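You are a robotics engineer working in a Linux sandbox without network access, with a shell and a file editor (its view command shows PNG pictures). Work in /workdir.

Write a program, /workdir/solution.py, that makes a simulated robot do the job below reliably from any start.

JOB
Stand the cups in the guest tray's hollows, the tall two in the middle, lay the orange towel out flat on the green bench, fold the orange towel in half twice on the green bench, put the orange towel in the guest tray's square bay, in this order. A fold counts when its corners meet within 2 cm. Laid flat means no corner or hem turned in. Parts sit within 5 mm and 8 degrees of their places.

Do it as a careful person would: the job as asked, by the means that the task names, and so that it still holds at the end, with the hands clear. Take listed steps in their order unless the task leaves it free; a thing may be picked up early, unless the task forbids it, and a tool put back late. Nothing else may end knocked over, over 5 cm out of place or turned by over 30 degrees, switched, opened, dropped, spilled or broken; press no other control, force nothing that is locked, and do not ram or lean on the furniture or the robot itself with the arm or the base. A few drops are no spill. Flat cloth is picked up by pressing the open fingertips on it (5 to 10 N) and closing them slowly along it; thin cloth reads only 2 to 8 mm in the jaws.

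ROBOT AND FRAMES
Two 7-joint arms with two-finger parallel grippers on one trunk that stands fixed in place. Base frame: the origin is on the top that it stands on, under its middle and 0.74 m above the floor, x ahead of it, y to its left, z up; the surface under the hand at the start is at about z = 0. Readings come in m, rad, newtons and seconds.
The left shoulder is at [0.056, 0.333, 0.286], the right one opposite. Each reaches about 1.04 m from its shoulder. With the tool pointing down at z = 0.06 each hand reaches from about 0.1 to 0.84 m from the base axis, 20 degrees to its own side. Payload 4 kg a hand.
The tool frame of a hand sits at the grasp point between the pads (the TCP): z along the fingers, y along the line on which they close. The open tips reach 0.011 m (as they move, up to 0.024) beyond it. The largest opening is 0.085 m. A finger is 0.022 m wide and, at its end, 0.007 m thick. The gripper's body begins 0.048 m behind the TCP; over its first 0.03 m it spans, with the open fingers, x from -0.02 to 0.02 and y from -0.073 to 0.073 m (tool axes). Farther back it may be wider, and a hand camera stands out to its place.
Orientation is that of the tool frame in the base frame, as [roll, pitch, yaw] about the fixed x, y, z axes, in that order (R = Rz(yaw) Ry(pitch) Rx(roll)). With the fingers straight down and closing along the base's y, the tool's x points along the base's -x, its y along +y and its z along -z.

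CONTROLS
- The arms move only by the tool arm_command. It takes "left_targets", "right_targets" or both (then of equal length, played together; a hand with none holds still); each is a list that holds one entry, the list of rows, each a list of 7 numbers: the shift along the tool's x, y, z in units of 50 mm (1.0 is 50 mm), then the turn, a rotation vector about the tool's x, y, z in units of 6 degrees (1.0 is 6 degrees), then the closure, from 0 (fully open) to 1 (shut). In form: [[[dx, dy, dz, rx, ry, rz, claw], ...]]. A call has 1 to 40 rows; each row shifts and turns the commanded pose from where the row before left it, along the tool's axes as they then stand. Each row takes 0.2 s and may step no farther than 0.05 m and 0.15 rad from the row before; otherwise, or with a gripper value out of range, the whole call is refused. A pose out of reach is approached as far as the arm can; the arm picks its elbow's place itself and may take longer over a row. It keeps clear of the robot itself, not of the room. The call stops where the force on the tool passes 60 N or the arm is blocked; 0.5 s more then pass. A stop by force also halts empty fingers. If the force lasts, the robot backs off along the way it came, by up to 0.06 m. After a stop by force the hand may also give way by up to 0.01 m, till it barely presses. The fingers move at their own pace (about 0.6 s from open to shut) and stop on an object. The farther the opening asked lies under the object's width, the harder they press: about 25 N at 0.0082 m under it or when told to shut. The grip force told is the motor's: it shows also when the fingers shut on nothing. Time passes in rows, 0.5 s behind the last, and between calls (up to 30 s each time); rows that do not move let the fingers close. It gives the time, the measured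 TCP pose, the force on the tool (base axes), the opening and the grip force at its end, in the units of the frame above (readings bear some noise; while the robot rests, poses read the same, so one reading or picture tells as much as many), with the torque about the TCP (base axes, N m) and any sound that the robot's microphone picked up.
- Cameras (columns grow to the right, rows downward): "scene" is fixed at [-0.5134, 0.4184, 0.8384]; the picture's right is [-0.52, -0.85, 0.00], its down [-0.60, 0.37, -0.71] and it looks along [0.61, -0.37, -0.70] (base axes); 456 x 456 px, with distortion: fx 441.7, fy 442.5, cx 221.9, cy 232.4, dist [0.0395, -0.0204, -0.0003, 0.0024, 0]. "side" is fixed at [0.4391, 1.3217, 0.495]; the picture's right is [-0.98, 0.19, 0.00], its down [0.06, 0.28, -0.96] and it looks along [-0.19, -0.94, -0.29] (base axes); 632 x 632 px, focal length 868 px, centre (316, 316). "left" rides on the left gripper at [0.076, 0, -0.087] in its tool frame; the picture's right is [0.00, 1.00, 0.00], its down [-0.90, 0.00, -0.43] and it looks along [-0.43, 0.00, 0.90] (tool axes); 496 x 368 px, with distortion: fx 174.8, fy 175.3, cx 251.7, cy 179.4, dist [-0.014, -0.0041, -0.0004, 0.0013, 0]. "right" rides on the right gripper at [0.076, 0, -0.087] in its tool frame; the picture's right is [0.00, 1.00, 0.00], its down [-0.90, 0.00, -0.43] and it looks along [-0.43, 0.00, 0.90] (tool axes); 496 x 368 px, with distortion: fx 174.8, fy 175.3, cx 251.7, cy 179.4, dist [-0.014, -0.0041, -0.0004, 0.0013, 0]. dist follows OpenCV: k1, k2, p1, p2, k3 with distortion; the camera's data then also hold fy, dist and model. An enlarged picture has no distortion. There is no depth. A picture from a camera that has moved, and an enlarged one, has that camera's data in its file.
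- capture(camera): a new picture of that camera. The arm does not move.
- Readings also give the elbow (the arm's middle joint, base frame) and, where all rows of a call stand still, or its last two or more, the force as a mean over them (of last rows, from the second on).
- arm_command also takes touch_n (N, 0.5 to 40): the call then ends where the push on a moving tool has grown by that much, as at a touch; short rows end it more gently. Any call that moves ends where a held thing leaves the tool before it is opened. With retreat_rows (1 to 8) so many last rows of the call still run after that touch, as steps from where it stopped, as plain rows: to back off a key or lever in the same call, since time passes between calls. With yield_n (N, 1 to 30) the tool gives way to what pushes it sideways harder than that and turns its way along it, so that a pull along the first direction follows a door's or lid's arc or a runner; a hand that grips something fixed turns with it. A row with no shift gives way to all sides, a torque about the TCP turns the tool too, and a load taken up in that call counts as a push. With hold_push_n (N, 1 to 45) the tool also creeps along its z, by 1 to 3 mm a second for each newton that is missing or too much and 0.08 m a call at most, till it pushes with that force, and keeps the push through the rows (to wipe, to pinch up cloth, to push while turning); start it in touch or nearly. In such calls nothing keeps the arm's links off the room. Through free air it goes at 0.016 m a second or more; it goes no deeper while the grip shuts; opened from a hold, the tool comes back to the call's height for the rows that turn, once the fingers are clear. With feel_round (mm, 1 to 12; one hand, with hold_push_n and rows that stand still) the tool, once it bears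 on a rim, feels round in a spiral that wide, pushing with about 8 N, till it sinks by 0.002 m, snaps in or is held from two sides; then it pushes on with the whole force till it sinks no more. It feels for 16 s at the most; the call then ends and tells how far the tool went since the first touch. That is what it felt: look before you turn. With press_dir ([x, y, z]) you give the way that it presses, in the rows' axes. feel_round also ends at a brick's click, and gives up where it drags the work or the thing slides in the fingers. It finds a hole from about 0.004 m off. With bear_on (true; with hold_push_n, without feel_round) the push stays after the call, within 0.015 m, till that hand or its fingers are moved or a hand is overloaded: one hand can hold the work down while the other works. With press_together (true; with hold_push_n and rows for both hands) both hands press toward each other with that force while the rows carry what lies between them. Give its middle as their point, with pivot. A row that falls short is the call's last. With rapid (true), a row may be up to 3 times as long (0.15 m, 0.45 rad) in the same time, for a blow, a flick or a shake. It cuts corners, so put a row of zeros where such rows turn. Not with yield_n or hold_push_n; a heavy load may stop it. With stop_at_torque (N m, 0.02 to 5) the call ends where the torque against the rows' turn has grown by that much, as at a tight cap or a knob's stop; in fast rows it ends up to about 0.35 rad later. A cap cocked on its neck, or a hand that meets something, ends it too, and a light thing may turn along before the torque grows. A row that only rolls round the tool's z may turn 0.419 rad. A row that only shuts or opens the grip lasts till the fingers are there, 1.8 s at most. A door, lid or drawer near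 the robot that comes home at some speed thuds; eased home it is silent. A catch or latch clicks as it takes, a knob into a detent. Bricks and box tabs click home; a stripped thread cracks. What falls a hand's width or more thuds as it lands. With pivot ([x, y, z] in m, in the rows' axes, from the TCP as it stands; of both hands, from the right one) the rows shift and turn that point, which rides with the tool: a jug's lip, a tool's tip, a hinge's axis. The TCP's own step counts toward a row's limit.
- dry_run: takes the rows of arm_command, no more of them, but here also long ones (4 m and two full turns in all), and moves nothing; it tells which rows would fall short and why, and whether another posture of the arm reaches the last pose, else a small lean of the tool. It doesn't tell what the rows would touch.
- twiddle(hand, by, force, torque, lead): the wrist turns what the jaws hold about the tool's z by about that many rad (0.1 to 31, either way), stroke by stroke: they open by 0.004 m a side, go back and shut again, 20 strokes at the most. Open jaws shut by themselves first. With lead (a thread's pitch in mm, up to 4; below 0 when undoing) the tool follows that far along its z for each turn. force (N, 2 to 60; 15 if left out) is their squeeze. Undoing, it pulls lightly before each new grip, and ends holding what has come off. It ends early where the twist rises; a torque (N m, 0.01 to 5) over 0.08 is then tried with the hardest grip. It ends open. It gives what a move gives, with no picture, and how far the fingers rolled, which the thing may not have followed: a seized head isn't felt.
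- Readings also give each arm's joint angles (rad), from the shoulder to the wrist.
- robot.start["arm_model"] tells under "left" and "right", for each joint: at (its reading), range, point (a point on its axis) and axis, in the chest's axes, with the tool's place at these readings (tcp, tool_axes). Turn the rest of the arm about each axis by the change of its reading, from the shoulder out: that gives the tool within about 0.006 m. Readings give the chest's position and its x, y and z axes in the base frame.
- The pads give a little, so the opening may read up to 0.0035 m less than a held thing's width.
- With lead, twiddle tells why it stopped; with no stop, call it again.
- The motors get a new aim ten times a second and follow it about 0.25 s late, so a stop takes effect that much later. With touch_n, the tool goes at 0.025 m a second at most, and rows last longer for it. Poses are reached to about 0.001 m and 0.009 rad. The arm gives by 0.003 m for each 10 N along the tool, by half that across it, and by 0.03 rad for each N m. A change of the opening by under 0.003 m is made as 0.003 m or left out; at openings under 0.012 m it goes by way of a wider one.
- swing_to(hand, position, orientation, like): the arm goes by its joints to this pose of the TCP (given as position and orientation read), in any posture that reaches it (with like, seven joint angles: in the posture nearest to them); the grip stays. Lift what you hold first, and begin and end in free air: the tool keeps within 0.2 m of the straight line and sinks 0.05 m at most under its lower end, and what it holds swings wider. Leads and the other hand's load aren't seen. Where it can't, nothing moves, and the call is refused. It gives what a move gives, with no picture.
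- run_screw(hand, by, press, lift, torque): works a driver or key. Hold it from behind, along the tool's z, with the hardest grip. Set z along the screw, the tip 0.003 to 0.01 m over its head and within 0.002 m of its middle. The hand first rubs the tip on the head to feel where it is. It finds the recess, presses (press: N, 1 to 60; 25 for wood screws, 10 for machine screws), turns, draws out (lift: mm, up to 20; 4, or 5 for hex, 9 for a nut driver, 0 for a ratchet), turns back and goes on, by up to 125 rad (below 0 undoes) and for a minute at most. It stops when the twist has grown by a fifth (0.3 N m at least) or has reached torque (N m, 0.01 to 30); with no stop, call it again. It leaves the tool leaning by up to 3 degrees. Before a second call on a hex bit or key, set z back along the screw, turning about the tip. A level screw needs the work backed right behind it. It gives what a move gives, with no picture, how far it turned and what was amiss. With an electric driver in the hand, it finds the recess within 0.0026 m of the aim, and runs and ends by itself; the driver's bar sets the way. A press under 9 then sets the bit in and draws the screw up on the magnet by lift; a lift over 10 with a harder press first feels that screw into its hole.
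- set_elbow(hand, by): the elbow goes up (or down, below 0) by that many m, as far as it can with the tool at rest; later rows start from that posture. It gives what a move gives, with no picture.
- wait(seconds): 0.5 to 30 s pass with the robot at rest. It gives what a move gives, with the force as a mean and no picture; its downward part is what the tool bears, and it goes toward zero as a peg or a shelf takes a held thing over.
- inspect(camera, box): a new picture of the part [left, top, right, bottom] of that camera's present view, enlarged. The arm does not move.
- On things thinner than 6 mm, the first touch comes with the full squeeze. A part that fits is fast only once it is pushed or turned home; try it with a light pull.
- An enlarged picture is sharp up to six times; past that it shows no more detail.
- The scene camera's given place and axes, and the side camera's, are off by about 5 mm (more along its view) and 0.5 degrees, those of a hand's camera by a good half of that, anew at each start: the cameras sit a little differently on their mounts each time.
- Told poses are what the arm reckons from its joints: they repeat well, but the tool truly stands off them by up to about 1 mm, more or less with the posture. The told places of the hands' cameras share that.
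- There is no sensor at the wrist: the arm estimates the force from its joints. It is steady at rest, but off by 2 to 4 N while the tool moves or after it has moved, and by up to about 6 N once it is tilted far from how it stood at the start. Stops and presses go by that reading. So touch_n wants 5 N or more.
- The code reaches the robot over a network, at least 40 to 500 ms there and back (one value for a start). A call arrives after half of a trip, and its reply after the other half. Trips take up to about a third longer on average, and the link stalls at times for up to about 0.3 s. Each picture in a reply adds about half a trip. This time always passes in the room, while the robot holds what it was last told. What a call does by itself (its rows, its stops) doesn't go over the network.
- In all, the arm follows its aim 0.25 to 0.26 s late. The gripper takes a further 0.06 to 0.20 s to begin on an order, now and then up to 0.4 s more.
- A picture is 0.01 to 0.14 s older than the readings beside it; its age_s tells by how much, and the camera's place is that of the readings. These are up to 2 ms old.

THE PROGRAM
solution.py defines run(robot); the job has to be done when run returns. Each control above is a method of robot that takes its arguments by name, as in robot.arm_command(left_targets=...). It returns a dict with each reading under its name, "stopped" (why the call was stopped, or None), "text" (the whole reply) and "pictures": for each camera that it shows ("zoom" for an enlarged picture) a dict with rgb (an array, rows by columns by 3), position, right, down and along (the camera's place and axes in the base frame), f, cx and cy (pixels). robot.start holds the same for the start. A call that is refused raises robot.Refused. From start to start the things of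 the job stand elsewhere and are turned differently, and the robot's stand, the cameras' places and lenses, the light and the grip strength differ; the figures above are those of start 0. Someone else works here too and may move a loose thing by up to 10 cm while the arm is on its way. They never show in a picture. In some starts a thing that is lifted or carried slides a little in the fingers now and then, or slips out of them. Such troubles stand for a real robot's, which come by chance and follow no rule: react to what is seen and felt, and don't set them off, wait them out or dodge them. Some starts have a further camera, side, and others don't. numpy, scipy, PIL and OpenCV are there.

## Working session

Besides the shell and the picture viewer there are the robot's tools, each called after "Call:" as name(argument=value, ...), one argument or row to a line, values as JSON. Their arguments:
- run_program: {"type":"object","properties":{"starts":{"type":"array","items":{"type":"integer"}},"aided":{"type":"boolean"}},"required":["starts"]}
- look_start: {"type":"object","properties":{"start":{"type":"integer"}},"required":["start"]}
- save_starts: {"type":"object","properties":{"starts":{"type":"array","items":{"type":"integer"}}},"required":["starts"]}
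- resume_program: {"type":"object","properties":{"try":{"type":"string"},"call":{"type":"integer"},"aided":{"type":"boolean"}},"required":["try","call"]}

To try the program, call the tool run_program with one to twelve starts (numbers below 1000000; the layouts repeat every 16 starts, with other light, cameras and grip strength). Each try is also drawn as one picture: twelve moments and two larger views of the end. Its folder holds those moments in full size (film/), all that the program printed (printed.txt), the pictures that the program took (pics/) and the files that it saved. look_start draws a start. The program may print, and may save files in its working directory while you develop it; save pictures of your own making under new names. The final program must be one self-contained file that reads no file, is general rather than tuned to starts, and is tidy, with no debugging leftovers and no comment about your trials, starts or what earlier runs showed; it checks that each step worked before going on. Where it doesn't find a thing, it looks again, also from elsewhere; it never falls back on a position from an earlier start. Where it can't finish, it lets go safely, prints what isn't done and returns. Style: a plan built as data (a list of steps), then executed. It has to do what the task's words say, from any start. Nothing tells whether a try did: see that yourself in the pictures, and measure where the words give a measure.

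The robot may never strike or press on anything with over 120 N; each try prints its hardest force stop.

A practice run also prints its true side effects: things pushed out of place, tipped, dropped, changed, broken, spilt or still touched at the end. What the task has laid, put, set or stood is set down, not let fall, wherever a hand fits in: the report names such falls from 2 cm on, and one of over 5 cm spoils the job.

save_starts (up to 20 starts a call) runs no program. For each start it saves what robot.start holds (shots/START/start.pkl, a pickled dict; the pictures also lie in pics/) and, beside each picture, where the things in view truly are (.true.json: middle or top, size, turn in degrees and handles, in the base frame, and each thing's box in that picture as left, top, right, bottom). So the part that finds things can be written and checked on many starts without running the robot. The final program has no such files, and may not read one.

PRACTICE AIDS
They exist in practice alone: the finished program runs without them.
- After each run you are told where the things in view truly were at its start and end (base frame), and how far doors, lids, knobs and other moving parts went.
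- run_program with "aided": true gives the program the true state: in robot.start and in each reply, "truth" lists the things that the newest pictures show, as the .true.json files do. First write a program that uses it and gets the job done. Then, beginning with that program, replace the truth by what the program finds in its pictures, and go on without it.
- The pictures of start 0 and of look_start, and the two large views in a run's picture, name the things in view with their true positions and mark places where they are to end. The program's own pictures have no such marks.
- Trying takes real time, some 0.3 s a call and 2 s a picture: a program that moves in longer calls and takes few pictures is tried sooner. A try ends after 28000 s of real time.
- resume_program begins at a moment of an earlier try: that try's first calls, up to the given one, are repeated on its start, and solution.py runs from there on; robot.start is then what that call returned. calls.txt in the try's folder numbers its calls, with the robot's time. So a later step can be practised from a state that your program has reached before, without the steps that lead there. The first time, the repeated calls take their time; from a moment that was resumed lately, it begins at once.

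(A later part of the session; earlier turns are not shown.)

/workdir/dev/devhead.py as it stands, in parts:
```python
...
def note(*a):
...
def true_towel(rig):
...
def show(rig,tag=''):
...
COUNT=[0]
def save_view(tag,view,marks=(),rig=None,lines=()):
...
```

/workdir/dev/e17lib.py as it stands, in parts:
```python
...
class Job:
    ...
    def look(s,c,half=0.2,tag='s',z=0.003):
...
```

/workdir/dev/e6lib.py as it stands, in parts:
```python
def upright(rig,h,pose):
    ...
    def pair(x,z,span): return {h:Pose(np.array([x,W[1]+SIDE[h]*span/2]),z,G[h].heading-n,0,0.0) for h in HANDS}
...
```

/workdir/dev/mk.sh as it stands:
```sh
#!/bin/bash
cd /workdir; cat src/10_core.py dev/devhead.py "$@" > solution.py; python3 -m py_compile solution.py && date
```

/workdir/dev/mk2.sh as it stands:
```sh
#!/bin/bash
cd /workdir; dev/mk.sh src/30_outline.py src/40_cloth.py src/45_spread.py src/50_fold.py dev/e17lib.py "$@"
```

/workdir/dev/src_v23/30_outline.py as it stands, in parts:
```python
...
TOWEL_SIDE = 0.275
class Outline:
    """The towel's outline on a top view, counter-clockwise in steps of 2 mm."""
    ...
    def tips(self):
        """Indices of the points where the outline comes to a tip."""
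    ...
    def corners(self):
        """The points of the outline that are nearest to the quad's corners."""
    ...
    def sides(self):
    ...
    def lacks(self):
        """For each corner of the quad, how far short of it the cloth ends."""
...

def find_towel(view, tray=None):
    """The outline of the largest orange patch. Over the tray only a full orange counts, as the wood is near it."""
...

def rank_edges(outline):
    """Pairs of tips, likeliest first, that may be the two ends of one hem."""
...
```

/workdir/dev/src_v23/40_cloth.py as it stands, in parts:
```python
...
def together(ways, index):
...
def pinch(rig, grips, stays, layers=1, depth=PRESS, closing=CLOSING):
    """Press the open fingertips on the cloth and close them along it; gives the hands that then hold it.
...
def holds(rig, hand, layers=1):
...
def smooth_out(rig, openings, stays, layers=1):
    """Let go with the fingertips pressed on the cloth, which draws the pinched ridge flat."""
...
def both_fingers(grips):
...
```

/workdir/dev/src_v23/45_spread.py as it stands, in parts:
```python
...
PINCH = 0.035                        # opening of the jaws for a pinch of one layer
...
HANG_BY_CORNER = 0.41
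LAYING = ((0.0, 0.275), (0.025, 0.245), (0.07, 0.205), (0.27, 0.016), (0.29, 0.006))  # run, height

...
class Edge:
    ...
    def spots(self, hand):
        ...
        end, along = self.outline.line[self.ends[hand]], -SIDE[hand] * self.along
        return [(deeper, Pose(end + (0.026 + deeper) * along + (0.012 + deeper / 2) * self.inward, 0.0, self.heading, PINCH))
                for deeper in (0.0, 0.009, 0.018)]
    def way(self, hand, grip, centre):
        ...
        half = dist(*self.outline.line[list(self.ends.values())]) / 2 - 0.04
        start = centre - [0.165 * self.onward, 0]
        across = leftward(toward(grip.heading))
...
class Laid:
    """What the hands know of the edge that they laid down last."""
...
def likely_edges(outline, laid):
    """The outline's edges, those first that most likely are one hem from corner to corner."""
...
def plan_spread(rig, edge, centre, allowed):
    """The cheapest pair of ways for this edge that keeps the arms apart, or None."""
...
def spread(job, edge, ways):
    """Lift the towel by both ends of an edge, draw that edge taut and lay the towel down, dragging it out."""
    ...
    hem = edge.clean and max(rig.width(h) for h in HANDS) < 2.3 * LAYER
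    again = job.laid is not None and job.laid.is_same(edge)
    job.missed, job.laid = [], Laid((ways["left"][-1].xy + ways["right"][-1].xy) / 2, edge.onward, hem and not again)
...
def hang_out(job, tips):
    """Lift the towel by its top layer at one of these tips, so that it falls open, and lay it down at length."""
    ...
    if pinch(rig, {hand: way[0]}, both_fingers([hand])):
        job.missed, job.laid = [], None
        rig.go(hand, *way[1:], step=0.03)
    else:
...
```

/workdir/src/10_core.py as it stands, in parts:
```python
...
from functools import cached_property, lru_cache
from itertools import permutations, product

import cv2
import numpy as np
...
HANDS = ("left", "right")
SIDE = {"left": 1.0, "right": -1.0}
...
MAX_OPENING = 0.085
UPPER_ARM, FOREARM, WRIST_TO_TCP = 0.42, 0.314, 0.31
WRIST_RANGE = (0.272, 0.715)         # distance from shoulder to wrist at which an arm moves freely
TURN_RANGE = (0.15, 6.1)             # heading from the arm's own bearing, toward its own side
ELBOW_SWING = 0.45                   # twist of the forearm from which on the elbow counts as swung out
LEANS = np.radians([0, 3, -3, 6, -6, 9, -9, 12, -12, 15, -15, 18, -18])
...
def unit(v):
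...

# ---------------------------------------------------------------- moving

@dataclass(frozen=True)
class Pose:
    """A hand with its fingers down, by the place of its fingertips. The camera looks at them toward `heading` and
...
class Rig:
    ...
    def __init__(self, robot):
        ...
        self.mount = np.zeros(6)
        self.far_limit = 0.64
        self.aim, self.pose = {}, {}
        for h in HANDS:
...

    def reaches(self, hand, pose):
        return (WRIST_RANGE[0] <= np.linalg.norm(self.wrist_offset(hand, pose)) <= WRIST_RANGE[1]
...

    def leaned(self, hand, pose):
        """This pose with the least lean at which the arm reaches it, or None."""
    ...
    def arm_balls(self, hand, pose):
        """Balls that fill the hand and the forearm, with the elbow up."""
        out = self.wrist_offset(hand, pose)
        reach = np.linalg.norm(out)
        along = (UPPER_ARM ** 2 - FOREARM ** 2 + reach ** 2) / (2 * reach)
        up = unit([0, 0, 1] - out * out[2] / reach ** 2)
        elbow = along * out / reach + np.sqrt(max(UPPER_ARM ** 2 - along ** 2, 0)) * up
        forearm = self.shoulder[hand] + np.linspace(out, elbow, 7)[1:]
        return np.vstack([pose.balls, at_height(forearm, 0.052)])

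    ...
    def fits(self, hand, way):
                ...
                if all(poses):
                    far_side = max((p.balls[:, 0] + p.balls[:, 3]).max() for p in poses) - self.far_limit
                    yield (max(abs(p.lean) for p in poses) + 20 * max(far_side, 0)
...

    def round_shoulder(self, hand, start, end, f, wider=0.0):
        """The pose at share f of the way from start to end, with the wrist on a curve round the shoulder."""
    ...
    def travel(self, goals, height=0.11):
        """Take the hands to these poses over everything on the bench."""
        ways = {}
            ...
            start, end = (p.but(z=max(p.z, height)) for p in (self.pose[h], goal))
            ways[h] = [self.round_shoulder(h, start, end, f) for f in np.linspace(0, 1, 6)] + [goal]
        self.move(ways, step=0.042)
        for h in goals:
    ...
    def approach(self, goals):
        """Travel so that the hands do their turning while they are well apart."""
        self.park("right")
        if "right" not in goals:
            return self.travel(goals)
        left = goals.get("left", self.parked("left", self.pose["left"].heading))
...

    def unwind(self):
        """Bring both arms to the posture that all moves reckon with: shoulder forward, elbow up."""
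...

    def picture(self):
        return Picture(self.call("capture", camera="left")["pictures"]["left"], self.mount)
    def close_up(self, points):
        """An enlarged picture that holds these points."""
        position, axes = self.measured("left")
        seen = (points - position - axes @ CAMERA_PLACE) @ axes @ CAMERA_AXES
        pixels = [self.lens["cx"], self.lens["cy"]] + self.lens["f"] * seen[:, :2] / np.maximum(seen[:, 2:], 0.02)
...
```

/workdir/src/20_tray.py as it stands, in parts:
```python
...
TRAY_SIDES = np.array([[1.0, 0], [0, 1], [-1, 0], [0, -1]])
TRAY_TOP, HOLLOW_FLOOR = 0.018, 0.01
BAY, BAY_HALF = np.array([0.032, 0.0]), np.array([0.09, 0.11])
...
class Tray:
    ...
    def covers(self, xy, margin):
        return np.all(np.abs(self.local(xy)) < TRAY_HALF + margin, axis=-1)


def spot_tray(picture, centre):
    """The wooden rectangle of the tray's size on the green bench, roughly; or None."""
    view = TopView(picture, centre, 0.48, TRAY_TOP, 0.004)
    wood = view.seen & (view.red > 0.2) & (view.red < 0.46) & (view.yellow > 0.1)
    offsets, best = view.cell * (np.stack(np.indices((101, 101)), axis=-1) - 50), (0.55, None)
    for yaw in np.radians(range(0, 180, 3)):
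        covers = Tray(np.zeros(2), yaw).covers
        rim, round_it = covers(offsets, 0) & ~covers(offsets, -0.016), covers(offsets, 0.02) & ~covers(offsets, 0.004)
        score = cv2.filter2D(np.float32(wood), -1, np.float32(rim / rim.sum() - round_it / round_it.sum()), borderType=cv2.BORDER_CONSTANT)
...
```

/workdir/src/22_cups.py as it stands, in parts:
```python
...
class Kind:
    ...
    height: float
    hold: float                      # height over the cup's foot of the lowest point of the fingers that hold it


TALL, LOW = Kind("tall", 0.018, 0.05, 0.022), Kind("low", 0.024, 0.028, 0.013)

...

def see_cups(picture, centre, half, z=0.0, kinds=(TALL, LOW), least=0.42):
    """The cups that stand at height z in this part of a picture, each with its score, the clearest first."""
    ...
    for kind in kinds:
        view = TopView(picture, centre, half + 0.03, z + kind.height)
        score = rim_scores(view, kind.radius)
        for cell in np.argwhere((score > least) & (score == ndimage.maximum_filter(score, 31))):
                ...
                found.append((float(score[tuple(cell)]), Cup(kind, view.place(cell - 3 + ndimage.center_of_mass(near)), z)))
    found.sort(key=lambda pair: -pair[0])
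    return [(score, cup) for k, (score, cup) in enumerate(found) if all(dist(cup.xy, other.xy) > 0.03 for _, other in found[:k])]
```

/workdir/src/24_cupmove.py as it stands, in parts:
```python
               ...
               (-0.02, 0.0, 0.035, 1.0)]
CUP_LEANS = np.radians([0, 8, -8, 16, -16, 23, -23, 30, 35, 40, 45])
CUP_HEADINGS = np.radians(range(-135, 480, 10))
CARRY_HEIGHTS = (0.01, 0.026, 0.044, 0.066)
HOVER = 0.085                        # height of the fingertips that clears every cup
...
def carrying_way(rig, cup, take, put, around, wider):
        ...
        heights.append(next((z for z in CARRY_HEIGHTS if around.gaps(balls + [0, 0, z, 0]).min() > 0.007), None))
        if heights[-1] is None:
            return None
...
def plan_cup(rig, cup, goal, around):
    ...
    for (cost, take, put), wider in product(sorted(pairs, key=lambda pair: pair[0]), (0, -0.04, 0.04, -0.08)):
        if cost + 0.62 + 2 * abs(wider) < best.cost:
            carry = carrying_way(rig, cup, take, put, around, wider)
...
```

View /workdir/tmp/m.png

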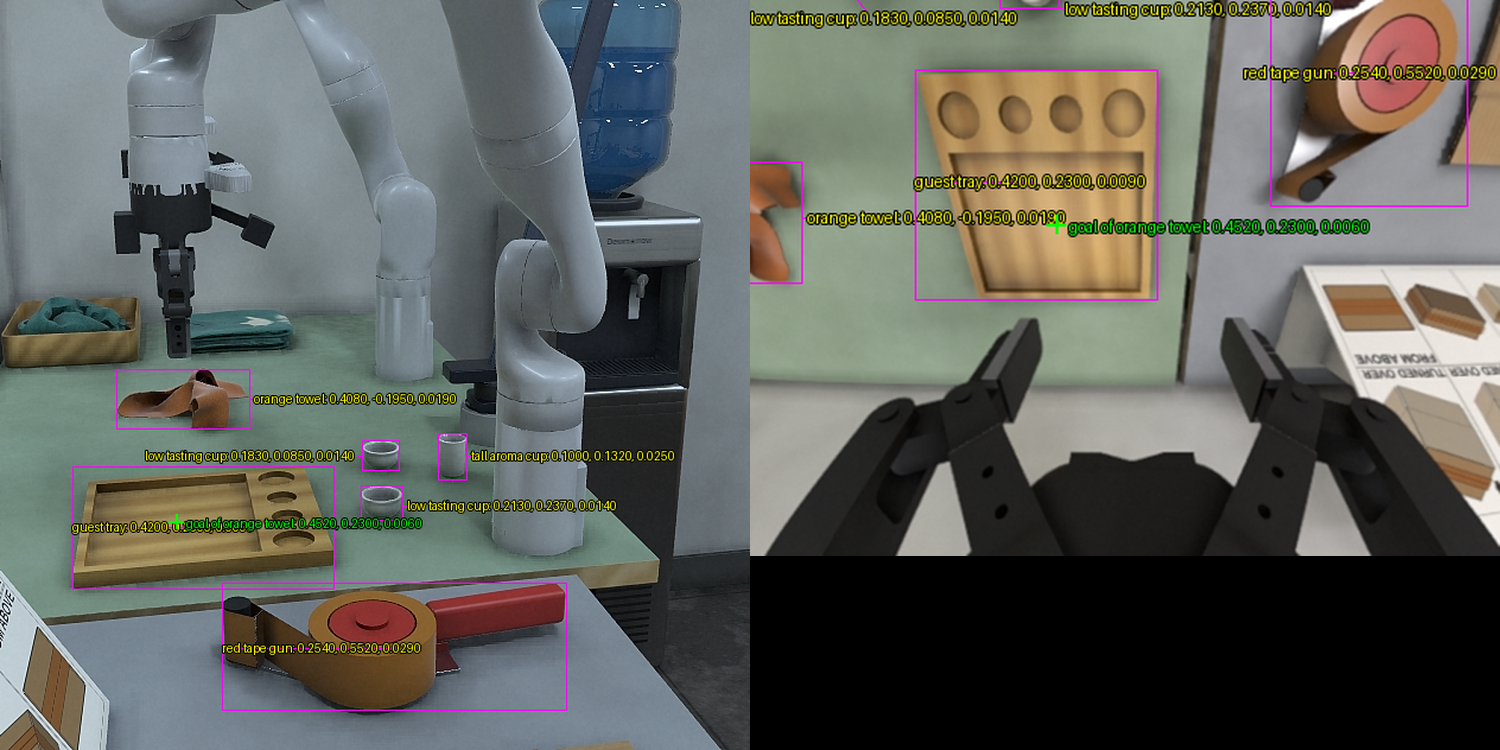

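```bash
cd /workdir; python3 - <<'P'
def sub(path,pairs):
    s=open(path).read()
    for a,b in pairs:
        assert a in s,(path,a)
        s=s.replace(a,b,1)
    open(path,'w').write(s)
s=open('src/10_core.py').read()
sub('src/10_core.py',[
("ELBOW_SWING =","LEAST_BEND = 0.15                    # of the wrist; straighter, it may flip over\nELBOW_SWING ="),
(s[s.index("    def reaches(self"):s.index("    def leaned(self")],'''    def wrist_bend(self, hand, pose):
        """How far the fingers point inward from the line of the forearm."""
        out = self.wrist_offset(hand, pose)
        forearm, level = out - elbow_offset(out), unit([out[0], out[1], 0])
        return np.arctan2(forearm @ level, -forearm[2]) - np.arctan2(pose.axes[:, 2] @ level, -pose.axes[2, 2])

    def reaches(self, hand, pose):
        return (WRIST_RANGE[0] - 1e-6 <= np.linalg.norm(self.wrist_offset(hand, pose)) <= WRIST_RANGE[1] + 1e-6
                and TURN_RANGE[0] <= self.wrist_turn(hand, pose) <= TURN_RANGE[1] and self.wrist_bend(hand, pose) > LEAST_BEND)

'''),
('''        reach = np.linalg.norm(out)
        along = (UPPER_ARM ** 2 - FOREARM ** 2 + reach ** 2) / (2 * reach)
        up = unit([0, 0, 1] - out * out[2] / reach ** 2)
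        elbow = along * out / reach + np.sqrt(max(UPPER_ARM ** 2 - along ** 2, 0)) * up
        forearm = self.shoulder[hand] + np.linspace(out, elbow, 7)[1:]
''','''        forearm = self.shoulder[hand] + np.linspace(out, elbow_offset(out), 7)[1:]
'''),
('''"""Balls that fill the hand and the forearm, with the elbow up."""''','''"""Balls that fill the hand and the forearm."""'''),
('''

# ---------------------------------------------------------------- moving
''','''

def elbow_offset(wrist):
    """Where the raised elbow is, for a wrist at this offset from the shoulder."""
    reach = np.linalg.norm(wrist)
    along = (UPPER_ARM ** 2 - FOREARM ** 2 + reach ** 2) / (2 * reach)
    return along * wrist / reach + np.sqrt(max(UPPER_ARM ** 2 - along ** 2, 0)) * unit([0, 0, 1] - wrist * wrist[2] / reach ** 2)


# ---------------------------------------------------------------- moving
'''),
('''        """Take the hands to these poses over everything on the bench."""''','''        """Take the hands to these poses, upright and over everything on the bench."""'''),
('''            ways[h] = [self.round_shoulder(h, start, end, f) for f in np.linspace(0, 1, 6)] + [goal]
''','''            way = [self.round_shoulder(h, start, end, f) for f in np.linspace(0, 1, 6)]
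            if abs(end.heading - start.heading) > 1:
                way[1:-1] = [self.within_reach(h, self.upright(h, p)) for p in way[1:-1]]
            ways[h] = way + [goal]
'''),
('''    def round_shoulder(self''','''    def upright(self, hand, pose):
        """This pose without its lean, under the same place of the wrist."""
        return pose.but(xy=(self.shoulder[hand] + self.wrist_offset(hand, pose))[:2], lean=0.0, roll=0.0)

    def round_shoulder(self'''),
('''    def picture(self):''','''    def look_from(self, xy, z, turn=None):
        """Hold the left hand open over this place, or as near as it gets. `turn` is its heading from the arm's bearing."""
        if turn is None:
            turn = np.clip(self.wrist_turn("left", self.pose["left"]), 0.3, 5.9)
        self.park("right")
        self.travel({"left": self.within_reach("left", Pose(np.asarray(xy), z, bearing(xy - self.shoulder["left"][:2]) + turn))})

    def picture(self):'''),
('''        """An enlarged picture that holds these points."""
''','''        """An enlarged picture that holds these points."""
        self.lens = self.lens or self.picture().data
'''),
("        self.far_limit = 0.64\n",""),
("- self.far_limit","- FAR_LIMIT"),
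("LEANS = np.radians","FAR_LIMIT = 0.64                     # beyond this x the hands keep as little of themselves as they can\nLEANS = np.radians"),
])
s=open('src/22_cups.py').read()
sub('src/22_cups.py',[
("    hold: float  ","    lip: float                       # height of the bright line of its rim\n    hold: float  "),
('Kind("tall", 0.018, 0.05, 0.022), Kind("low", 0.024, 0.028, 0.013)','Kind("tall", 0.018, 0.05, 0.0494, 0.018), Kind("low", 0.024, 0.028, 0.026, 0.012)'),
("z + kind.height)\n        score","z + kind.lip)\n        score"),
("least=0.42","least=0.55"),
(s[s.index("    found.sort(key"):],'''    return clearest(found)


def clearest(found):
    """Of scored sightings that overlap, the best."""
    found = sorted(found, key=lambda pair: -pair[0])
    return [(score, cup) for k, (score, cup) in enumerate(found) if all(dist(cup.xy, other.xy) > 0.034 for _, other in found[:k])]
'''),
])
sub('src/24_cupmove.py',[
("CARRY_HEIGHTS = (0.01, 0.026, 0.044, 0.066)","CARRY_HEIGHTS = (0.011, 0.029, 0.047, 0.069)"),
("        if heights[-1] is None:","        if heights[-1] is None or rig.wrist_bend(\"left\", pose) < LEAST_BEND:"),
("cost + 0.62 +","cost + 0.5 +"),
])
sub('src/20_tray.py',[
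("TRAY_TOP, HOLLOW_FLOOR = 0.018, 0.01","TRAY_TOP, HOLLOW_FLOOR, BAY_FLOOR = 0.018, 0.01, 0.006"),
('''        return np.all(np.abs(self.local(xy)) < TRAY_HALF + margin, axis=-1)
''','''        return np.all(np.abs(self.local(xy)) < TRAY_HALF + margin, axis=-1)

    def in_bay(self, xy, margin):
        return np.all(np.abs(self.local(xy) - BAY) < BAY_HALF + margin, axis=-1)

    def floor(self, xy):
        """The height at which a cup would stand at this place."""
        if min(dist(self.local(xy), hollow[:2]) for hollow in HOLLOWS) < 0.006:
            return HOLLOW_FLOOR
        return BAY_FLOOR if self.in_bay(xy, -0.01) else TRAY_TOP if self.covers(xy, 0.0) else 0.0
''')])
open('src/20_tray.py','a').write('''

TRAY_VANTAGES = ((0.42, 0.25), (0.42, -0.05), (0.4, 0.5), (0.45, -0.3), (0.28, 0.15))
CALIBRATION_VIEWS = (((0.0, 0.0), 0.3, 4.7), ((-0.05, -0.09), 0.22, 3.1), ((0.0, 0.0), 0.14, 1.6),
                     ((-0.09, 0.05), 0.24, 1.6), ((0.0, 0.0), 0.22, 0.3))  # place on the tray, height, turn


def tray_picture(rig, tray):
    return rig.close_up(square(tray.centre, 0.17, 0.0))


def search_tray(rig, vantages):
    for spot in vantages:
        rig.look_from(spot, 0.3)
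        rough = spot_tray(rig.picture(), spot)
        if rough:
            rig.look_from(rough.centre, 0.28)
            tray = find_tray(tray_picture(rig, rough), rough, rig.mount)
            if tray:
                return tray
    raise Trouble("the tray is nowhere to be seen")


def measure_tray(job):
    """Find the tray and view it from all round, which also tells how the hand's camera sits on its mount."""
    rig, last, job.tray = job.rig, job.tray, None
    tray = search_tray(rig, ((last.centre,) if last else ()) + TRAY_VANTAGES)
    shots = []
    for place, z, turn in CALIBRATION_VIEWS[::1 if rig.wrist_turn("left", rig.pose["left"]) > 2.5 else -1]:
        rig.look_from(tray.place(place), z, turn)
        shots.append(tray_picture(rig, tray).data)
    job.tray, mount = fit_tray(shots, tray, np.zeros(6), calibrate=True)
    if job.tray is None:
        raise Trouble("the views of the tray do not agree")
    rig.mount = mount
    note('TRAY', job.tray.centre, np.degrees(job.tray.yaw), 1000 * mount); things(rig, 'tray')  # DEV


def look_at_tray(job, place, z, turn=None):
    """An enlarged picture from over this place on the tray, which is measured anew if it has been moved."""
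    for _ in range(3):
        if job.tray:
            job.rig.look_from(job.tray.place(place), z, turn)
            picture = tray_picture(job.rig, job.tray)
            now = fit_tray([picture.data], job.tray, job.rig.mount)[0]
            if now and dist(now.centre, job.tray.centre) + 0.1 * abs(now.yaw - job.tray.yaw) < 0.003:
                return picture
        measure_tray(job)
    raise Trouble("the tray is not seen twice at one place")
''')
P
cat > src/26_cupdo.py <<'P'

# ---------------------------------------------------------------- standing the cups in the tray

CUP_VANTAGES = ((-1.3, 0.22, 1.57), (-0.4, 0.22, 1.57), (0.5, 0.22, 1.57), (1.2, 0.22, 1.57), (0.0, 0.3, 3.1),
                (-0.9, 0.3, 3.1), (-1.2, 0.45, 3.1), (-0.8, 0.5, 1.57), (-1.3, 0.22, 4.7))  # bearing, distance, turn
SQUEEZE = 0.009                      # how far under a cup's width the jaws aim
FEELING = [np.zeros(2)] + [0.0022 * toward(angle) for angle in np.radians([0, 180, 60, 240, 120, 300])]


def sightings(picture, tray, centre, half):
    """The scored cups in this part of a picture, on the bench or on the tray."""
    found = [pair for pair in see_cups(picture, centre, half) if not tray.covers(pair[1].xy, 0.02)]
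    for _, cup in see_cups(picture, tray.centre, 0.17, HOLLOW_FLOOR):
        if tray.covers(cup.xy, 0.02):
            found += see_cups(picture, cup.xy, 0.015, tray.floor(cup.xy), [cup.kind])[:1]
    return found


def sits_in(cup, seat):
    return cup.kind is seat.kind and dist(cup.xy, seat.xy) < 0.004


def look_at_cups(job):
    """Look till two cups of each kind are seen, and sort them into those in their hollows and the loose ones."""
    rig = job.rig
    picture = look_at_tray(job, (-0.07, 0.0), 0.2)
    found = sightings(picture, job.tray, job.tray.centre, 0.2)
    job.seated = [seat for seat in seats(job.tray) if any(sits_in(cup, seat) for _, cup in found)]
    keep(rig, 'row', picture)  # DEV
    if len(job.seated) == len(HOLLOWS):
        turn = rig.wrist_turn("left", rig.pose["left"])
        picture = look_at_tray(job, (-0.07, 0.0), 0.18, turn + (2.5 if turn < np.pi else -2.5))
        found = sightings(picture, job.tray, job.tray.centre, 0.2)
        job.seated = [seat for seat in seats(job.tray) if any(sits_in(cup, seat) for _, cup in found)]
        keep(rig, 'row', picture)  # DEV
    for angle, out, turn in CUP_VANTAGES:
        cups = [cup for _, cup in clearest(found) if all(dist(cup.xy, seat.xy) > 0.02 for seat in job.seated)]
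        missing = {kind: 2 - sum(seat.kind is kind for seat in job.seated) for kind in (TALL, LOW)}
        job.loose = [cup for kind, count in missing.items() for cup in [c for c in cups if c.kind is kind][:count]]
        if len(job.seated + job.loose) == len(HOLLOWS):
            note('SEEN', len(job.seated), [(round(s, 2), c.kind.name[0], np.round(c.xy, 4).tolist(), c.z) for s, c in clearest(found)]); things(rig, 'seen')  # DEV
            return
        spot = rig.shoulder["left"][:2] + out * toward(angle)
        rig.look_from(spot, 0.22, turn)
        picture = rig.close_up(square(spot, 0.2, 0.0))
        found += sightings(picture, job.tray, spot, 0.3)
        keep(rig, 'survey', picture)  # DEV
    raise Trouble("not all four cups are seen standing")


def open_and_leave(rig, opening):
    apart = rig.pose["left"].but(opening=opening)
    rig.go("left", apart, apart, apart, apart.drawn_back(HOVER))


def take_cup(rig, move):
    """Grip the cup, after a last look from just over it. Gives how far off the planned place the grip is."""
    cup, width = move.cup, 2 * move.cup.kind.radius
    rig.travel({"left": move.take.drawn_back(HOVER)})
    picture = rig.close_up(square(cup.xy, 0.055, cup.top))
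    keep(rig, 'hover', picture)  # DEV
    seen = see_cups(picture, cup.xy, 0.006, cup.z, [cup.kind])
    if not seen:
        raise Trouble("the cup is no longer at its place")
    grip = move.take.shifted(seen[0][1].xy - cup.xy)
    rig.go("left", grip.drawn_back(cup.top + 0.012))
    if rig.go("left", grip, touch_n=7):
        rig.go("left", grip.drawn_back(HOVER))
        raise Trouble("the fingers touched something on their way round the cup")
    rig.go("left", *[grip.but(opening=width + more) for more in (0.006, 0.0, -SQUEEZE, -SQUEEZE, -SQUEEZE)])
    note('WIDTH', rig.width('left'), grip.xy - move.take.xy); things(rig, 'shut')  # DEV
    check_hold(rig, move)


def check_hold(rig, move):
    if abs(rig.width("left") - 2 * move.cup.kind.radius + 0.001) > 0.004:
        open_and_leave(rig, move.take.opening)
        raise Trouble("the cup is not in the fingers")


def carry_cup(rig, move, way):
    opening = rig.pose["left"].opening
    rig.go("left", *[p.but(opening=opening) for p in way], step=0.02)
    note('WIDTH', rig.width('left')); things(rig, 'over')  # DEV
    check_hold(rig, move)


def lower_cup(rig, put):
    """Lower the held cup till it bears on something; gives how far over the pose `put` that is."""
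    put = put.but(opening=rig.pose["left"].opening)
    rig.go("left", put.but(z=max(rig.pose["left"].z, put.z + 0.012)), step=0.01)
    rig.go("left", put.shifted(up=-0.003), step=0.002, touch_n=6)
    note('PUT', rig.read_pose("left").z - put.z); things(rig, 'down')  # DEV
    return rig.read_pose("left").z - put.z


def feel_into_hollow(rig, move):
    """Lower the cup at the hollow's place, and round it if it bears on the rim; tells whether it went in."""
    for offset in FEELING:
        if lower_cup(rig, move.put.shifted(offset)) < 0.004:
            return True
        rig.go("left", rig.pose["left"].shifted(up=0.004))
        check_hold(rig, move)
    return False


def seat_a_cup(job):
    """Take the cup that is best taken next to its hollow. If it does not go in, it is stood back where it was."""
    rig = job.rig
    move = plan_cups(rig, job.tray, job.loose, job.seated)[0]
    if move.take is None:
        raise Trouble("the hand has no room to take a cup")
    note('MOVE', move.cup.kind.name, move.cup.xy, move.goal.xy, np.degrees([move.take.lean, move.take.heading, move.put.heading]), move.cost)  # DEV
    take_cup(rig, move)
    carry_cup(rig, move, [rig.pose["left"].but(z=move.way[0].z)] + move.way)
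    if not feel_into_hollow(rig, move):
        carry_cup(rig, move, [p.shifted(up=0.008) for p in move.way[::-1]])
        lower_cup(rig, move.take)
    open_and_leave(rig, move.put.opening)
P
python3 - <<'P'
def sub(path,pairs):
    s=open(path).read()
    for a,b in pairs:
        assert a in s,(path,a)
        s=s.replace(a,b,1)
    open(path,'w').write(s)
import os; os.chdir('/workdir')
s=open('src/30_outline.py').read()
sub('src/30_outline.py',[(s[s.index("def find_towel"):s.index("def rank_edges")],'''def find_towel(view, tray):
    """The outline of the largest orange patch on the bench or the tray, or None. The wood is near that colour, so over
    the tray only a full orange counts."""
    strong = opened((view.red > 0.45) & (view.yellow > 0.1) & view.seen, max(1, round(0.004 / view.cell)))
    weak = (view.red > 0.24) & (view.yellow > -0.05) & view.seen
    wood = tray.covers(view.grid, 0.012)
    weak &= ~wood | (ndimage.binary_dilation(strong, disc(max(1, round(0.003 / view.cell)))) & (view.red > 0.42))
    ground = wood | (np.abs(view.red - view.yellow) < 0.12) & (np.abs(view.red) < 0.12)
    labels, count = ndimage.label(opened(weak, 1))
    seeds = np.bincount(labels[strong], minlength=count + 1)[1:] * view.cell ** 2
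    for label in 1 + np.argsort(-seeds)[:np.sum(seeds > 0.003)]:
        mask = ndimage.binary_fill_holes(labels == label)
        round_it = (cv2.dilate(np.uint8(mask), disc(round(0.015 / view.cell))) > 0) & ~mask & view.seen
        if ground[round_it].mean() > 0.4:
            return Outline(view, mask)
    return None


TOWEL_VANTAGES = ((0.42, -0.12), (0.4, 0.15), (0.35, -0.35), (0.25, -0.05), (0.45, 0.4))


def towel_from(job, spot, half, z):
    """The towel's outline in an enlarged picture round this spot, or None."""
    job.rig.look_from(np.array([min(spot[0] + 0.02, 0.5), max(spot[1], -0.15)]), 0.33, 0.7)
    picture = job.rig.close_up(square(spot, half, 0.0))
    towel = find_towel(TopView(picture, spot, half + 0.03, z), job.tray)
    if towel and towel.area < 0.035 and not job.folds:
        return find_towel(TopView(picture, spot, half + 0.03, 0.012), job.tray)
    return towel


def look_at_towel(job):
    """Take the towel's whole outline: where it was left, or else wherever it is found."""
    z = 0.002 + 0.002 * job.folds
    for spot, half in [job.towel_left] * bool(job.towel_left) + [(np.array(spot), 0.32) for spot in TOWEL_VANTAGES]:
        towel = towel_from(job, spot, half, z)
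        for _ in range(2):
            if towel and (half > 0.25 or not towel.whole):
                half = 0.2
                towel = towel_from(job, towel.centre, half, z)
        if towel and towel.whole:
            job.towel, job.towel_left = towel, (towel.centre, 0.2)
            seen_towel(job)  # DEV
            return
    raise Trouble("the towel is nowhere to be seen")


''')])
sub('src/45_spread.py',[
("LAYING = ((0.0, 0.275), (0.025, 0.245), (0.07, 0.205), (0.27, 0.016), (0.29, 0.006))","LAYING = ((0.0, 0.275), (0.02, 0.254), (0.085, 0.236), (0.135, 0.19), (0.305, 0.016), (0.325, 0.006))"),
("start = centre - [0.165 * self.onward, 0]","start = centre - [0.2 if self.onward > 0 else -0.165, 0]"),
("(0.026 + deeper)","(0.032 + deeper)"),
("    again = job.laid","    job.towel_left = job.work, 0.2\n    again = job.laid"),
("        job.missed, job.laid = [], None\n","        job.missed, job.laid, job.towel_left = [], None, (job.work, 0.22)\n"),
])
open('src/45_spread.py','a').write('''

def free_corner(job, corner):
    """Lift a corner that is turned in till it springs open, lay it down outward and stroke it flat."""
    rig, inward = job.rig, unit(job.towel.centre - corner)
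    grip = Pose(corner + 0.04 * inward, 0.0, bearing(inward), PINCH)
    way = [grip] + [grip.shifted(run * inward).but(z=z, opening=0.0) for run, z in (
        (0.0, 0.04), (0.004, 0.022), (0.024, 0.003), (-0.012, 0.002), (-0.06, 0.002))]
    fits = [(cost, h, poses) for h in HANDS for cost, poses in rig.fits(h, way)]
    if not fits:
        raise Trouble("no hand gets to the towel's corner")
    _, hand, way = min(fits, key=lambda fit: fit[0] + 0.05 * (fit[1] == "right"))
    if pinch(rig, {hand: way[0]}, both_fingers([hand])):
        rig.go(hand, *way[1:-1], step=0.008)
    smooth_out(rig, {hand: PINCH}, both_fingers([hand]))
    rig.go(hand, way[1].but(z=0.03), way[1].but(z=0.003), way[-1], way[-1].but(z=0.05), step=0.012)


def lies_flat(job):
    """Whether the towel shows its full square. The more it has been handled, the more waviness is let pass."""
    towel, slack = job.towel, min(max(job.passes - 4, 0) / 5, 1.0)
    return (towel.area > 0.0715 - 0.001 * slack and towel.lacks.max() < 0.009 + 0.004 * slack
            and towel.sides.min() > 0.26 - 0.008 * slack)


def flatten(job):
    """One go at the towel: free a corner if no more is amiss, else spread it by an edge, else shake it out by a corner."""
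    towel, job.folds = job.towel, 0
    job.passes += 1
    job.idle = 0 if towel.area > job.most_seen + 0.003 else job.idle + 1
    job.most_seen = max(job.most_seen, towel.area)
    if towel.area > 0.0705 and 0.009 < towel.lacks.max() < 0.032 and job.freed < 2:
        job.freed, job.idle = job.freed + 1, 0
        note('FREE')  # DEV
        return free_corner(job, towel.corners[towel.lacks.argmax()])
    job.freed = 0
    if towel.area > 0.024 or job.open_corner is None:
        for edge in likely_edges(towel, job.laid) if job.idle < 3 or job.missed else []:
            ways = plan_spread(job.rig, edge, job.work, job.allows)
            if ways:
                job.open_corner = None
                seen_plan(job, edge, ways)  # DEV
                return spread(job, edge, ways)
    sharpness = towel.angles(14) if job.open_corner is None else np.linalg.norm(towel.line - job.open_corner, axis=1)
    job.most_seen = 0.0
    note('HANGOUT')  # DEV
    hang_out(job, sorted(towel.tips(), key=lambda index: sharpness[index]))
''')
sub('src/45_spread.py',[("job.missed, job.laid, job.towel_left = [], None, (job.work, 0.22)","job.missed, job.laid, job.open_corner, job.towel_left = [], None, None, (job.work, 0.22)")])
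P
cat > src/50_fold.py <<'P'

# ---------------------------------------------------------------- folding the towel

AHEAD, LEFT = np.eye(2)
BITE = 0.036                         # how far inside a hem the finger that pins the cloth comes down
CLEAR = 0.014                        # how far outside it the finger that sweeps it up does
ARC = 0.057                          # how high a hem rises over the ends of its way
FOLDING = ((0.2, 0.132), (0.17, 0.116), (0.12, 0.102), (0.06, 0.054), (0.02, 0.02), (0.0, 0.012))  # run to go, height


def from_side(quad, way):
    """The quad's corners, starting with those of the side that faces this way."""
    return np.roll(quad, -np.argmax((quad + np.roll(quad, -1, 0)) @ way), 0)


def hem_grip(point, inward, layers):
    """Open jaws astride a hem, one finger on the cloth and the other, a little lower, on the bench."""
    opening = BITE + CLEAR
    return Pose(point + inward * (BITE - opening / 2), 0.0, bearing(inward) + np.pi / 2, opening, roll=-layers * 0.001 / opening)


def let_fall(rig, hands, way, wipe, opening=0.03):
    """Open the jaws, and wipe what they held over toward `way` with the finger that is behind it."""
    apart = {h: rig.pose[h].shifted(way * 0.003).but(opening=opening) for h in hands}
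    rig.move({h: [rig.pose[h].blend(p, 0.5), p, p, p.shifted(way * wipe, 0.004), p.shifted(way * wipe).but(z=0.06),
                  p.shifted(way * wipe).but(z=0.11)] for h, p in apart.items()}, step=0.015)


def fold_once(job):
    """Both hands lift the middle line till the halves hang side by side, and lay them down together."""
    rig, way = job.rig, AHEAD * (job.laid.onward if job.laid else -1)
    a, b, c, d = from_side(job.towel.quad, -LEFT)
    ends = {"right": (a + b) / 2, "left": (c + d) / 2}
    line = unit(ends["left"] - ends["right"])
    back = leftward(line) * np.sign(leftward(line) @ -way)
    crease, ways = job.work + 0.065 * way, {}
    for h in HANDS:
        grip = Pose(ends[h] - SIDE[h] * 0.02 * line + 0.004 * back, 0.0, bearing(line), 0.036)
        last = Pose(crease + SIDE[h] * (dist(*ends.values()) / 2 - 0.02) * LEFT, 0.0, np.pi / 2, 0.0)
        laying = [last.shifted(-way * run).but(z=z) for run, z in FOLDING]
        ways[h] = [grip, grip.but(opening=0.0).blend(laying[0], 0.3).but(z=0.08)] + laying + [laying[-1].shifted(0.04 * way)]
    ways = rig.fit_all(ways)
    if len(pinch(rig, together(ways, 0), both_fingers(HANDS))) < 2:
        return smooth_out(rig, {h: 0.04 for h in HANDS}, both_fingers(HANDS))
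    job.folds, job.laid, job.towel_left = 1, Laid(crease, way[0], False), (job.work, 0.18)
    rig.move({h: poses[1:3] for h, poses in ways.items()}, step=0.025)
    rig.move({h: poses[3:-1] for h, poses in ways.items()}, step=0.02)
    let_fall(rig, ways, way, 0.035)


def fold_again(job):
    """The left hand turns the strip's end that is near the tray over onto its far end, like a page."""
    rig, share = job.rig, 0.5 + 0.1 * job.laid.onward
    a, b, c, d = from_side(job.towel.quad, LEFT)
    inward, outward = leftward(unit(b - a)), leftward(unit(c - d))
    grip = hem_grip(a + share * (b - a), inward, 2)
    start = grip.shifted(inward * grip.opening / 2).but(z=0.02, opening=0.0)
    end = Pose((c + d) / 2 + (share - 0.5) * dist(a, b) * unit(c - d) - outward * (BITE + 0.01), 0.016,
               grip.heading + wrap(bearing(outward) - bearing(inward)), 0.0)
    arc = [start.blend(end, (1 - np.cos(t)) / 2).shifted(up=ARC * np.sin(t)) for t in np.linspace(0, np.pi, 17)[1:]]
    stroke = [end.shifted(outward * run).but(z=z) for run, z in ((-0.035, 0.08), (-0.035, 0.03), (-0.035, 0.012), (0.04, 0.009), (0.04, 0.08))]
    way = rig.fit_all({"left": [grip] + arc + stroke})["left"]
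    if not pinch(rig, {"left": way[0]}, {"left": inward}, 2):
        rig.go("left", rig.pose["left"].but(z=0.01))
        return let_fall(rig, ["left"], -inward, 0.03)
    job.folds, job.open_corner = 2, c if job.laid.onward > 0 else d
    job.towel_left = (a + b + 3 * c + 3 * d) / 8, 0.14
    rig.go("left", *way[1:-len(stroke)], step=0.02)
    gaps(rig, 'laid')  # DEV
    let_fall(rig, ["left"], 0 * outward, 0.0)
    rig.go("left", *way[-len(stroke):], step=0.015)


def carry_to_bay(job):
    """Take the packet by its fold and draw it over the tray's rim into the bay."""
    rig, quad = job.rig, job.towel.quad
    way = max(TRAY_SIDES @ job.tray.axes, key=lambda side: side @ LEFT)
    a, b, c, d = from_side(quad, way)
    inward = leftward(unit(b - a))
    grip = hem_grip((a + b) / 2, inward, 4)
    lifted = grip.shifted(inward * grip.opening / 2 + 0.02 * way).but(z=0.045, opening=0.0, roll=0.0)
    end = Pose(job.tray.bay + way * (dist(a + b, c + d) / 4 - 0.029), 0.021, grip.heading + wrap(bearing(-way) - bearing(inward)), 0.0)
    poses = rig.fit_all({"left": [grip, lifted] + [end.shifted(-way * run).but(z=z) for run, z in (
        (0.2, 0.055), (0.08, 0.05), (0.02, 0.027), (0, 0.021))]})["left"]
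    if not pinch(rig, {"left": poses[0]}, {"left": inward}, 4):
        rig.go("left", rig.pose["left"].but(z=0.012))
        return let_fall(rig, ["left"], -inward, 0.02)
    job.towel_left = job.tray.bay, 0.14
    gaps(rig, 'pinched')  # DEV
    rig.go("left", *poses[1:], step=0.02)
    gaps(rig, 'laid')  # DEV
    let_fall(rig, ["left"], way, 0.02, 0.026)


def has_size(towel, length, width, over):
    """Whether the outline is a rectangle of this size, none of whose sides is more than `over` too long."""
    excess = np.sort(np.linalg.norm(towel.quad - np.roll(towel.quad, 1, 0), axis=1)) - [width, width, length, length]
    return excess.min() > -0.016 and excess.max() < over


def folded_once(job):
    return job.folds == 1 and has_size(job.towel, TOWEL_SIDE, TOWEL_SIDE / 2, 0.03)


def folded_twice(job):
    return job.folds == 2 and has_size(job.towel, TOWEL_SIDE / 2, TOWEL_SIDE / 2, 0.03)


def lies_in_bay(job):
    return folded_twice(job) and job.tray.in_bay(job.towel.line, 0.0).all()
P
cat > src/60_plan.py <<'P'

# ---------------------------------------------------------------- the plan

class Job:
    """The robot, and what it knows of the things."""

    def __init__(self, robot):
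        self.rig = Rig(robot)
        self.tray = None
        self.seated, self.loose = [], []
        self.towel = None            # its outline at the last look
        self.towel_left = None       # middle and half size of the square that it was left in
        self.folds = 0
        self.laid = None
        self.open_corner = None      # where the corners of the folded towel meet
        self.missed = []             # places where a pinch caught nothing
        self.passes = self.idle = self.freed = 0
        self.most_seen = 0.0

    @property
    def work(self):
        """The place on the bench, beside the tray, where the towel is laid out."""
        return np.array([min(0.43, self.tray.centre[0] + 0.04), min(0.0, self.tray.centre[1] - 0.31)])

    def allows(self, grip):
        return not self.tray.covers(grip.xy, 0.03) and all(dist(grip.xy, place) > 0.009 for place in self.missed)


@dataclass(frozen=True)
class Step:
    name: str
    look: Callable                   # takes in the things
    done: Callable                   # whether they are as the step is to leave them
    act: Callable                    # makes one attempt
    tries: int
    ready: Callable = None           # whether an attempt can start from them; if not, the towel is laid flat anew


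LAY_FLAT = Step("lay the towel flat", look_at_towel, lies_flat, flatten, 14)
PLAN = [
    Step("stand the cups in the tray", look_at_cups, lambda job: len(job.seated) == len(HOLLOWS), seat_a_cup, 12),
    LAY_FLAT,
    Step("fold the towel in half", look_at_towel, folded_once, fold_once, 3, lambda job: job.folds == 0 and lies_flat(job)),
    Step("fold it in half again", look_at_towel, folded_twice, fold_again, 3, folded_once),
    Step("put it in the tray's bay", look_at_towel, lies_in_bay, carry_to_bay, 3, folded_twice),
]
RESTARTS = 0


def recover(rig):
    """After a move that went wrong: open the hands, raise them and bring the arms to their usual posture."""
    for h in HANDS:
        try:
            apart = rig.pose[h].but(opening=min(rig.width(h) + 0.016, MAX_OPENING))
            if apart.z < HOVER - 0.005:
                rig.go(h, apart, apart, apart, apart.drawn_back(HOVER))
            rig.unwind(h)
        except Trouble as trouble:
            print(f"clearing the {h} hand: {trouble}")


def carry_out(job, step, seen):
    """Look and act till the step is done; tells whether it is. `seen` says that the last look still holds."""
    for tries_left in range(step.tries, -1, -1):
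        try:
            if not seen:
                step.look(job)
            seen = False
            if step.done(job):
                return True
            if not tries_left or step.ready and not step.ready(job):
                return False
            step.act(job)
        except Trouble as trouble:
            print(f"{step.name}: {trouble}")
            note('TROUBLE', step.name, trouble)  # DEV
            recover(job.rig)
    return False


def run(robot):
    job = Job(robot)
    recover(job.rig)
    index, restarts, last = 0, RESTARTS, None
    while index < len(PLAN):
        step = PLAN[index]
        if carry_out(job, step, seen=last is not None and last.look is step.look):
            note('DONE', step.name)  # DEV
            index, last = index + 1, step
        elif step.ready and restarts:
            index, restarts, last = PLAN.index(LAY_FLAT), restarts - 1, None
        else:
            break
    recover(job.rig)
    print("not done: " + "; ".join(step.name for step in PLAN[index:]) if index < len(PLAN) else "done")
P
python3 - <<'P'
import os; os.chdir('/workdir')
s=open('src/10_core.py').read()
old=s[s.index("    def unwind(self"):s.index("    def look_from")]
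s=s.replace(old,'''    def unwind(self, hand):
        """Bring the arm to the posture that all moves reckon with: shoulder forward, elbow up."""
        angles = self.state[hand + "_joint angles"]
        if angles[1] < -0.3 or angles[5] < 0 or max(abs(angles[2]), abs(angles[4])) > 2.2:
            angle = np.clip(bearing(self.wrist_offset(hand, self.pose[hand])), -0.6, 0.6)
            ready = Pose(self.shoulder[hand][:2] + 0.38 * toward(angle), 0.3, angle + SIDE[hand] * 1.0)
            self.call("swing_to", hand=hand, position=ready.position.tolist(), like=[-angle, 0.4, 0, 1.5, 0, 1.3, np.pi - 1.0],
                      orientation=Rotation.from_matrix(ready.axes).as_euler("xyz").tolist())
            self._take_reading(hand, self.pose[hand].opening)

''')
s=s.replace("from itertools import permutations, product\n","from itertools import permutations, product\nfrom typing import Callable\n")
s=s.replace('''        self.park("right")
        self.travel({"left": self.within_reach''','''        self.park("right")
        self.unwind("left")
        self.travel({"left": self.within_reach''')
open('src/10_core.py','w').write(s)
P
cat >> dev/devhead.py <<'P'
def keep(rig,tag,P):
    COUNT[0]+=1; d=dict(P.data); d['truth']=rig.state.get('truth'); d['pose']=rig.pose['left'].__dict__.copy(); d['mount']=rig.mount; pickle.dump(d,open(f'k{COUNT[0]:02d}_{tag}.pkl','wb'))
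def things(rig,tag):
    note('CUPS',tag,[(t['name'][0],t['centre'],t['tilt']) for t in rig.state.get('truth',[]) if 'cup' in t['name'] or t['name']=='guest tray'])
def gaps(rig,tag,way=np.array([0,1.])):
    t=true_towel(rig)
    if t: C=np.array(t['own_corners']); note('GAPS',tag,'along',np.round(1000*C[:,:2]@way).astype(int),'across',np.round(1000*C[:,:2]@leftward(way)).astype(int),t['lies_open'],t['top_z'],'z',np.round(1000*C[:,2]).astype(int))
def seen_towel(job):
    o,rig=job.towel,job.rig; tag=['s','fold1','fold2'][job.folds] if not job.tray.covers(o.centre,0) else 'bay'; t=true_towel(rig)
    show(rig,tag); save_view(tag,o.view,o.line[o.tips()],rig)
    if tag=='s': note('AREA',o.area,o.sides,o.lacks,t and t['lies_open'])
    else: gaps(rig,{'fold1':'1','fold2':'2'}.get(tag,tag)); note('SIZE',np.round(1000*np.linalg.norm(o.quad-np.roll(o.quad,1,0),axis=1)).astype(int),np.round(1000*o.lacks).astype(int))
    if tag=='bay': note('BAY',np.round(1000*(o.quad.mean(0)-job.tray.bay)).astype(int),t and np.round(1000*(np.array(t['centre'][:2])-job.tray.bay)).astype(int),round(np.degrees(wrap(bearing(o.quad[0]-o.quad[1]+o.quad[3]-o.quad[2]),np.pi/2))))
def seen_plan(job,edge,ways):
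    G=together(ways,0); o=job.towel; note('EDGE',edge.clean,job.rig.gap(ways),G); save_view('plan',o.view,[p.xy for p in G.values()],job.rig,[[o.line[i] for i in edge.ends.values()]])
P
cat > dev/devtail.py <<'P'
_run=run
def run(robot):
    try: _run(robot)
    except Exception:
        import traceback; note(traceback.format_exc()); print('failed')
P
cat > dev/mk3.sh <<'P'
#!/bin/bash
cd /workdir; dev/mk.sh src/[2-6]*.py "$@" dev/devtail.py; python3 -m pyflakes solution.py 2>/dev/null
P
chmod +x dev/mk3.sh; dev/mk3.sh; grep -h '^  t' runs/024_start13/log.txt | head -3 | cut -c1-330; python3 - <<'P'
import pickle
for k in range(16):
    s=pickle.load(open(f'/workdir/shots/{k}/start.pkl','rb')); print(k,[round(x,1) for x in s['left_joint angles']],[round(x,1) for x in s['right_joint angles']])
P
```

```text
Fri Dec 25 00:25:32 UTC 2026
  t 6.1 swi | l [0.3721,0.2704,0.3108] F[-0.8,-0.1,1.0] w0.0851 g0.1 ez0.71 q[0.2,0.0,0.0,1.8,0.0,1.3,2.1] | r [0.3659,-0.0871,0.3436] F[0.0,-0.1,0.0] w0.0851 g0.0 ez0.70 q[0.4,0.2,-0.3,1.5,0.1,1.4,2.4]  
  t 10.1 arm | l [0.3718,0.2707,0.3112] F[-0.8,-0.2,0.8] w0.0851 g0.0 ez0.71 q[0.2,0.0,0.0,1.8,0.0,1.3,2.1] | r [0.3798,-0.4799,0.2313] F[-0.2,0.5,0.8] w0.0851 g0.1 ez0.70 q[-0.4,0.2,0.1,1.9,-0.0,1.0,2.9]  
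  t 17.2 arm | l [0.4199,0.2304,0.3108] F[-0.6,0.1,0.7] w0.0851 g0.0 ez0.70 q[0.4,0.2,0.2,1.7,-0.0,1.3,-1.5] | r [0.3801,-0.48,0.2311] F[-0.6,0.6,0.9] w0.0851 g0.1 ez0.70 q[-0.4,0.2,0.1,1.9,-0.0,1.0,2.9]  
0 [-0.9, 0.6, -1.4, 1.8, 0.6, 1.3, 2.5] [0.0, 0.4, -0.7, 1.5, 0.3, 1.3, 2.4]
1 [-0.7, 0.6, -1.3, 1.6, 0.6, 1.3, 2.5] [-0.0, 0.4, -0.7, 1.6, 0.2, 1.2, 2.5]
2 [0.7, 0.4, 1.2, 1.6, -0.4, 1.4, -2.6] [0.0, 0.4, -0.6, 1.6, 0.2, 1.3, 2.4]
3 [0.3, 0.6, 0.9, 1.4, -0.5, 1.4, -2.6] [0.2, 0.4, -0.5, 1.4, 0.2, 1.3, 2.4]
4 [-0.6, 0.5, -1.1, 1.5, 0.5, 1.4, 2.6] [0.3, 0.5, -0.4, 1.4, 0.2, 1.3, 2.4]
5 [-0.8, 0.6, -1.4, 1.7, 0.6, 1.4, 2.4] [0.1, 0.4, -0.6, 1.6, 0.2, 1.2, 2.4]
6 [-0.8, 0.7, -1.6, 1.5, 0.7, 1.6, 2.4] [0.6, 0.4, -0.0, 1.3, 0.0, 1.5, 2.6]
7 [-0.9, 0.6, -1.8, 1.7, 0.6, 1.6, 2.2] [0.2, 0.4, -0.5, 1.6, 0.2, 1.2, 2.4]
8 [-0.5, 0.5, -1.1, 1.5, 0.4, 1.4, 2.6] [0.2, 0.6, -0.5, 1.2, 0.3, 1.3, 2.5]
9 [-0.3, 0.4, 0.5, 1.4, -0.2, 1.4, -2.4] [0.8, 0.4, 0.0, 1.5, 0.0, 1.2, 2.3]
10 [-0.6, 0.4, -1.1, 1.5, 0.4, 1.5, 2.6] [0.6, 0.3, -0.2, 1.5, 0.1, 1.3, 2.4]
11 [0.5, 0.2, 1.1, 1.7, -0.2, 1.3, -2.6] [0.8, 0.4, 0.0, 1.3, -0.0, 1.4, 2.3]
12 [-0.8, 0.5, -1.2, 1.8, 0.5, 1.2, 2.6] [-0.1, 0.3, -0.8, 1.5, 0.2, 1.4, 2.5]
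13 [2.1, -0.6, 1.2, 1.8, 0.6, 1.6, 2.2] [0.4, 0.2, -0.3, 1.5, 0.1, 1.4, 2.4]
14 [-0.7, 0.5, -1.3, 1.6, 0.5, 1.5, 2.6] [0.2, 0.4, -0.5, 1.5, 0.2, 1.3, 2.4]
15 [0.3, 0.6, 0.8, 1.4, -0.4, 1.3, -2.7] [0.3, 0.4, -0.4, 1.4, 0.2, 1.4, 2.4]
```

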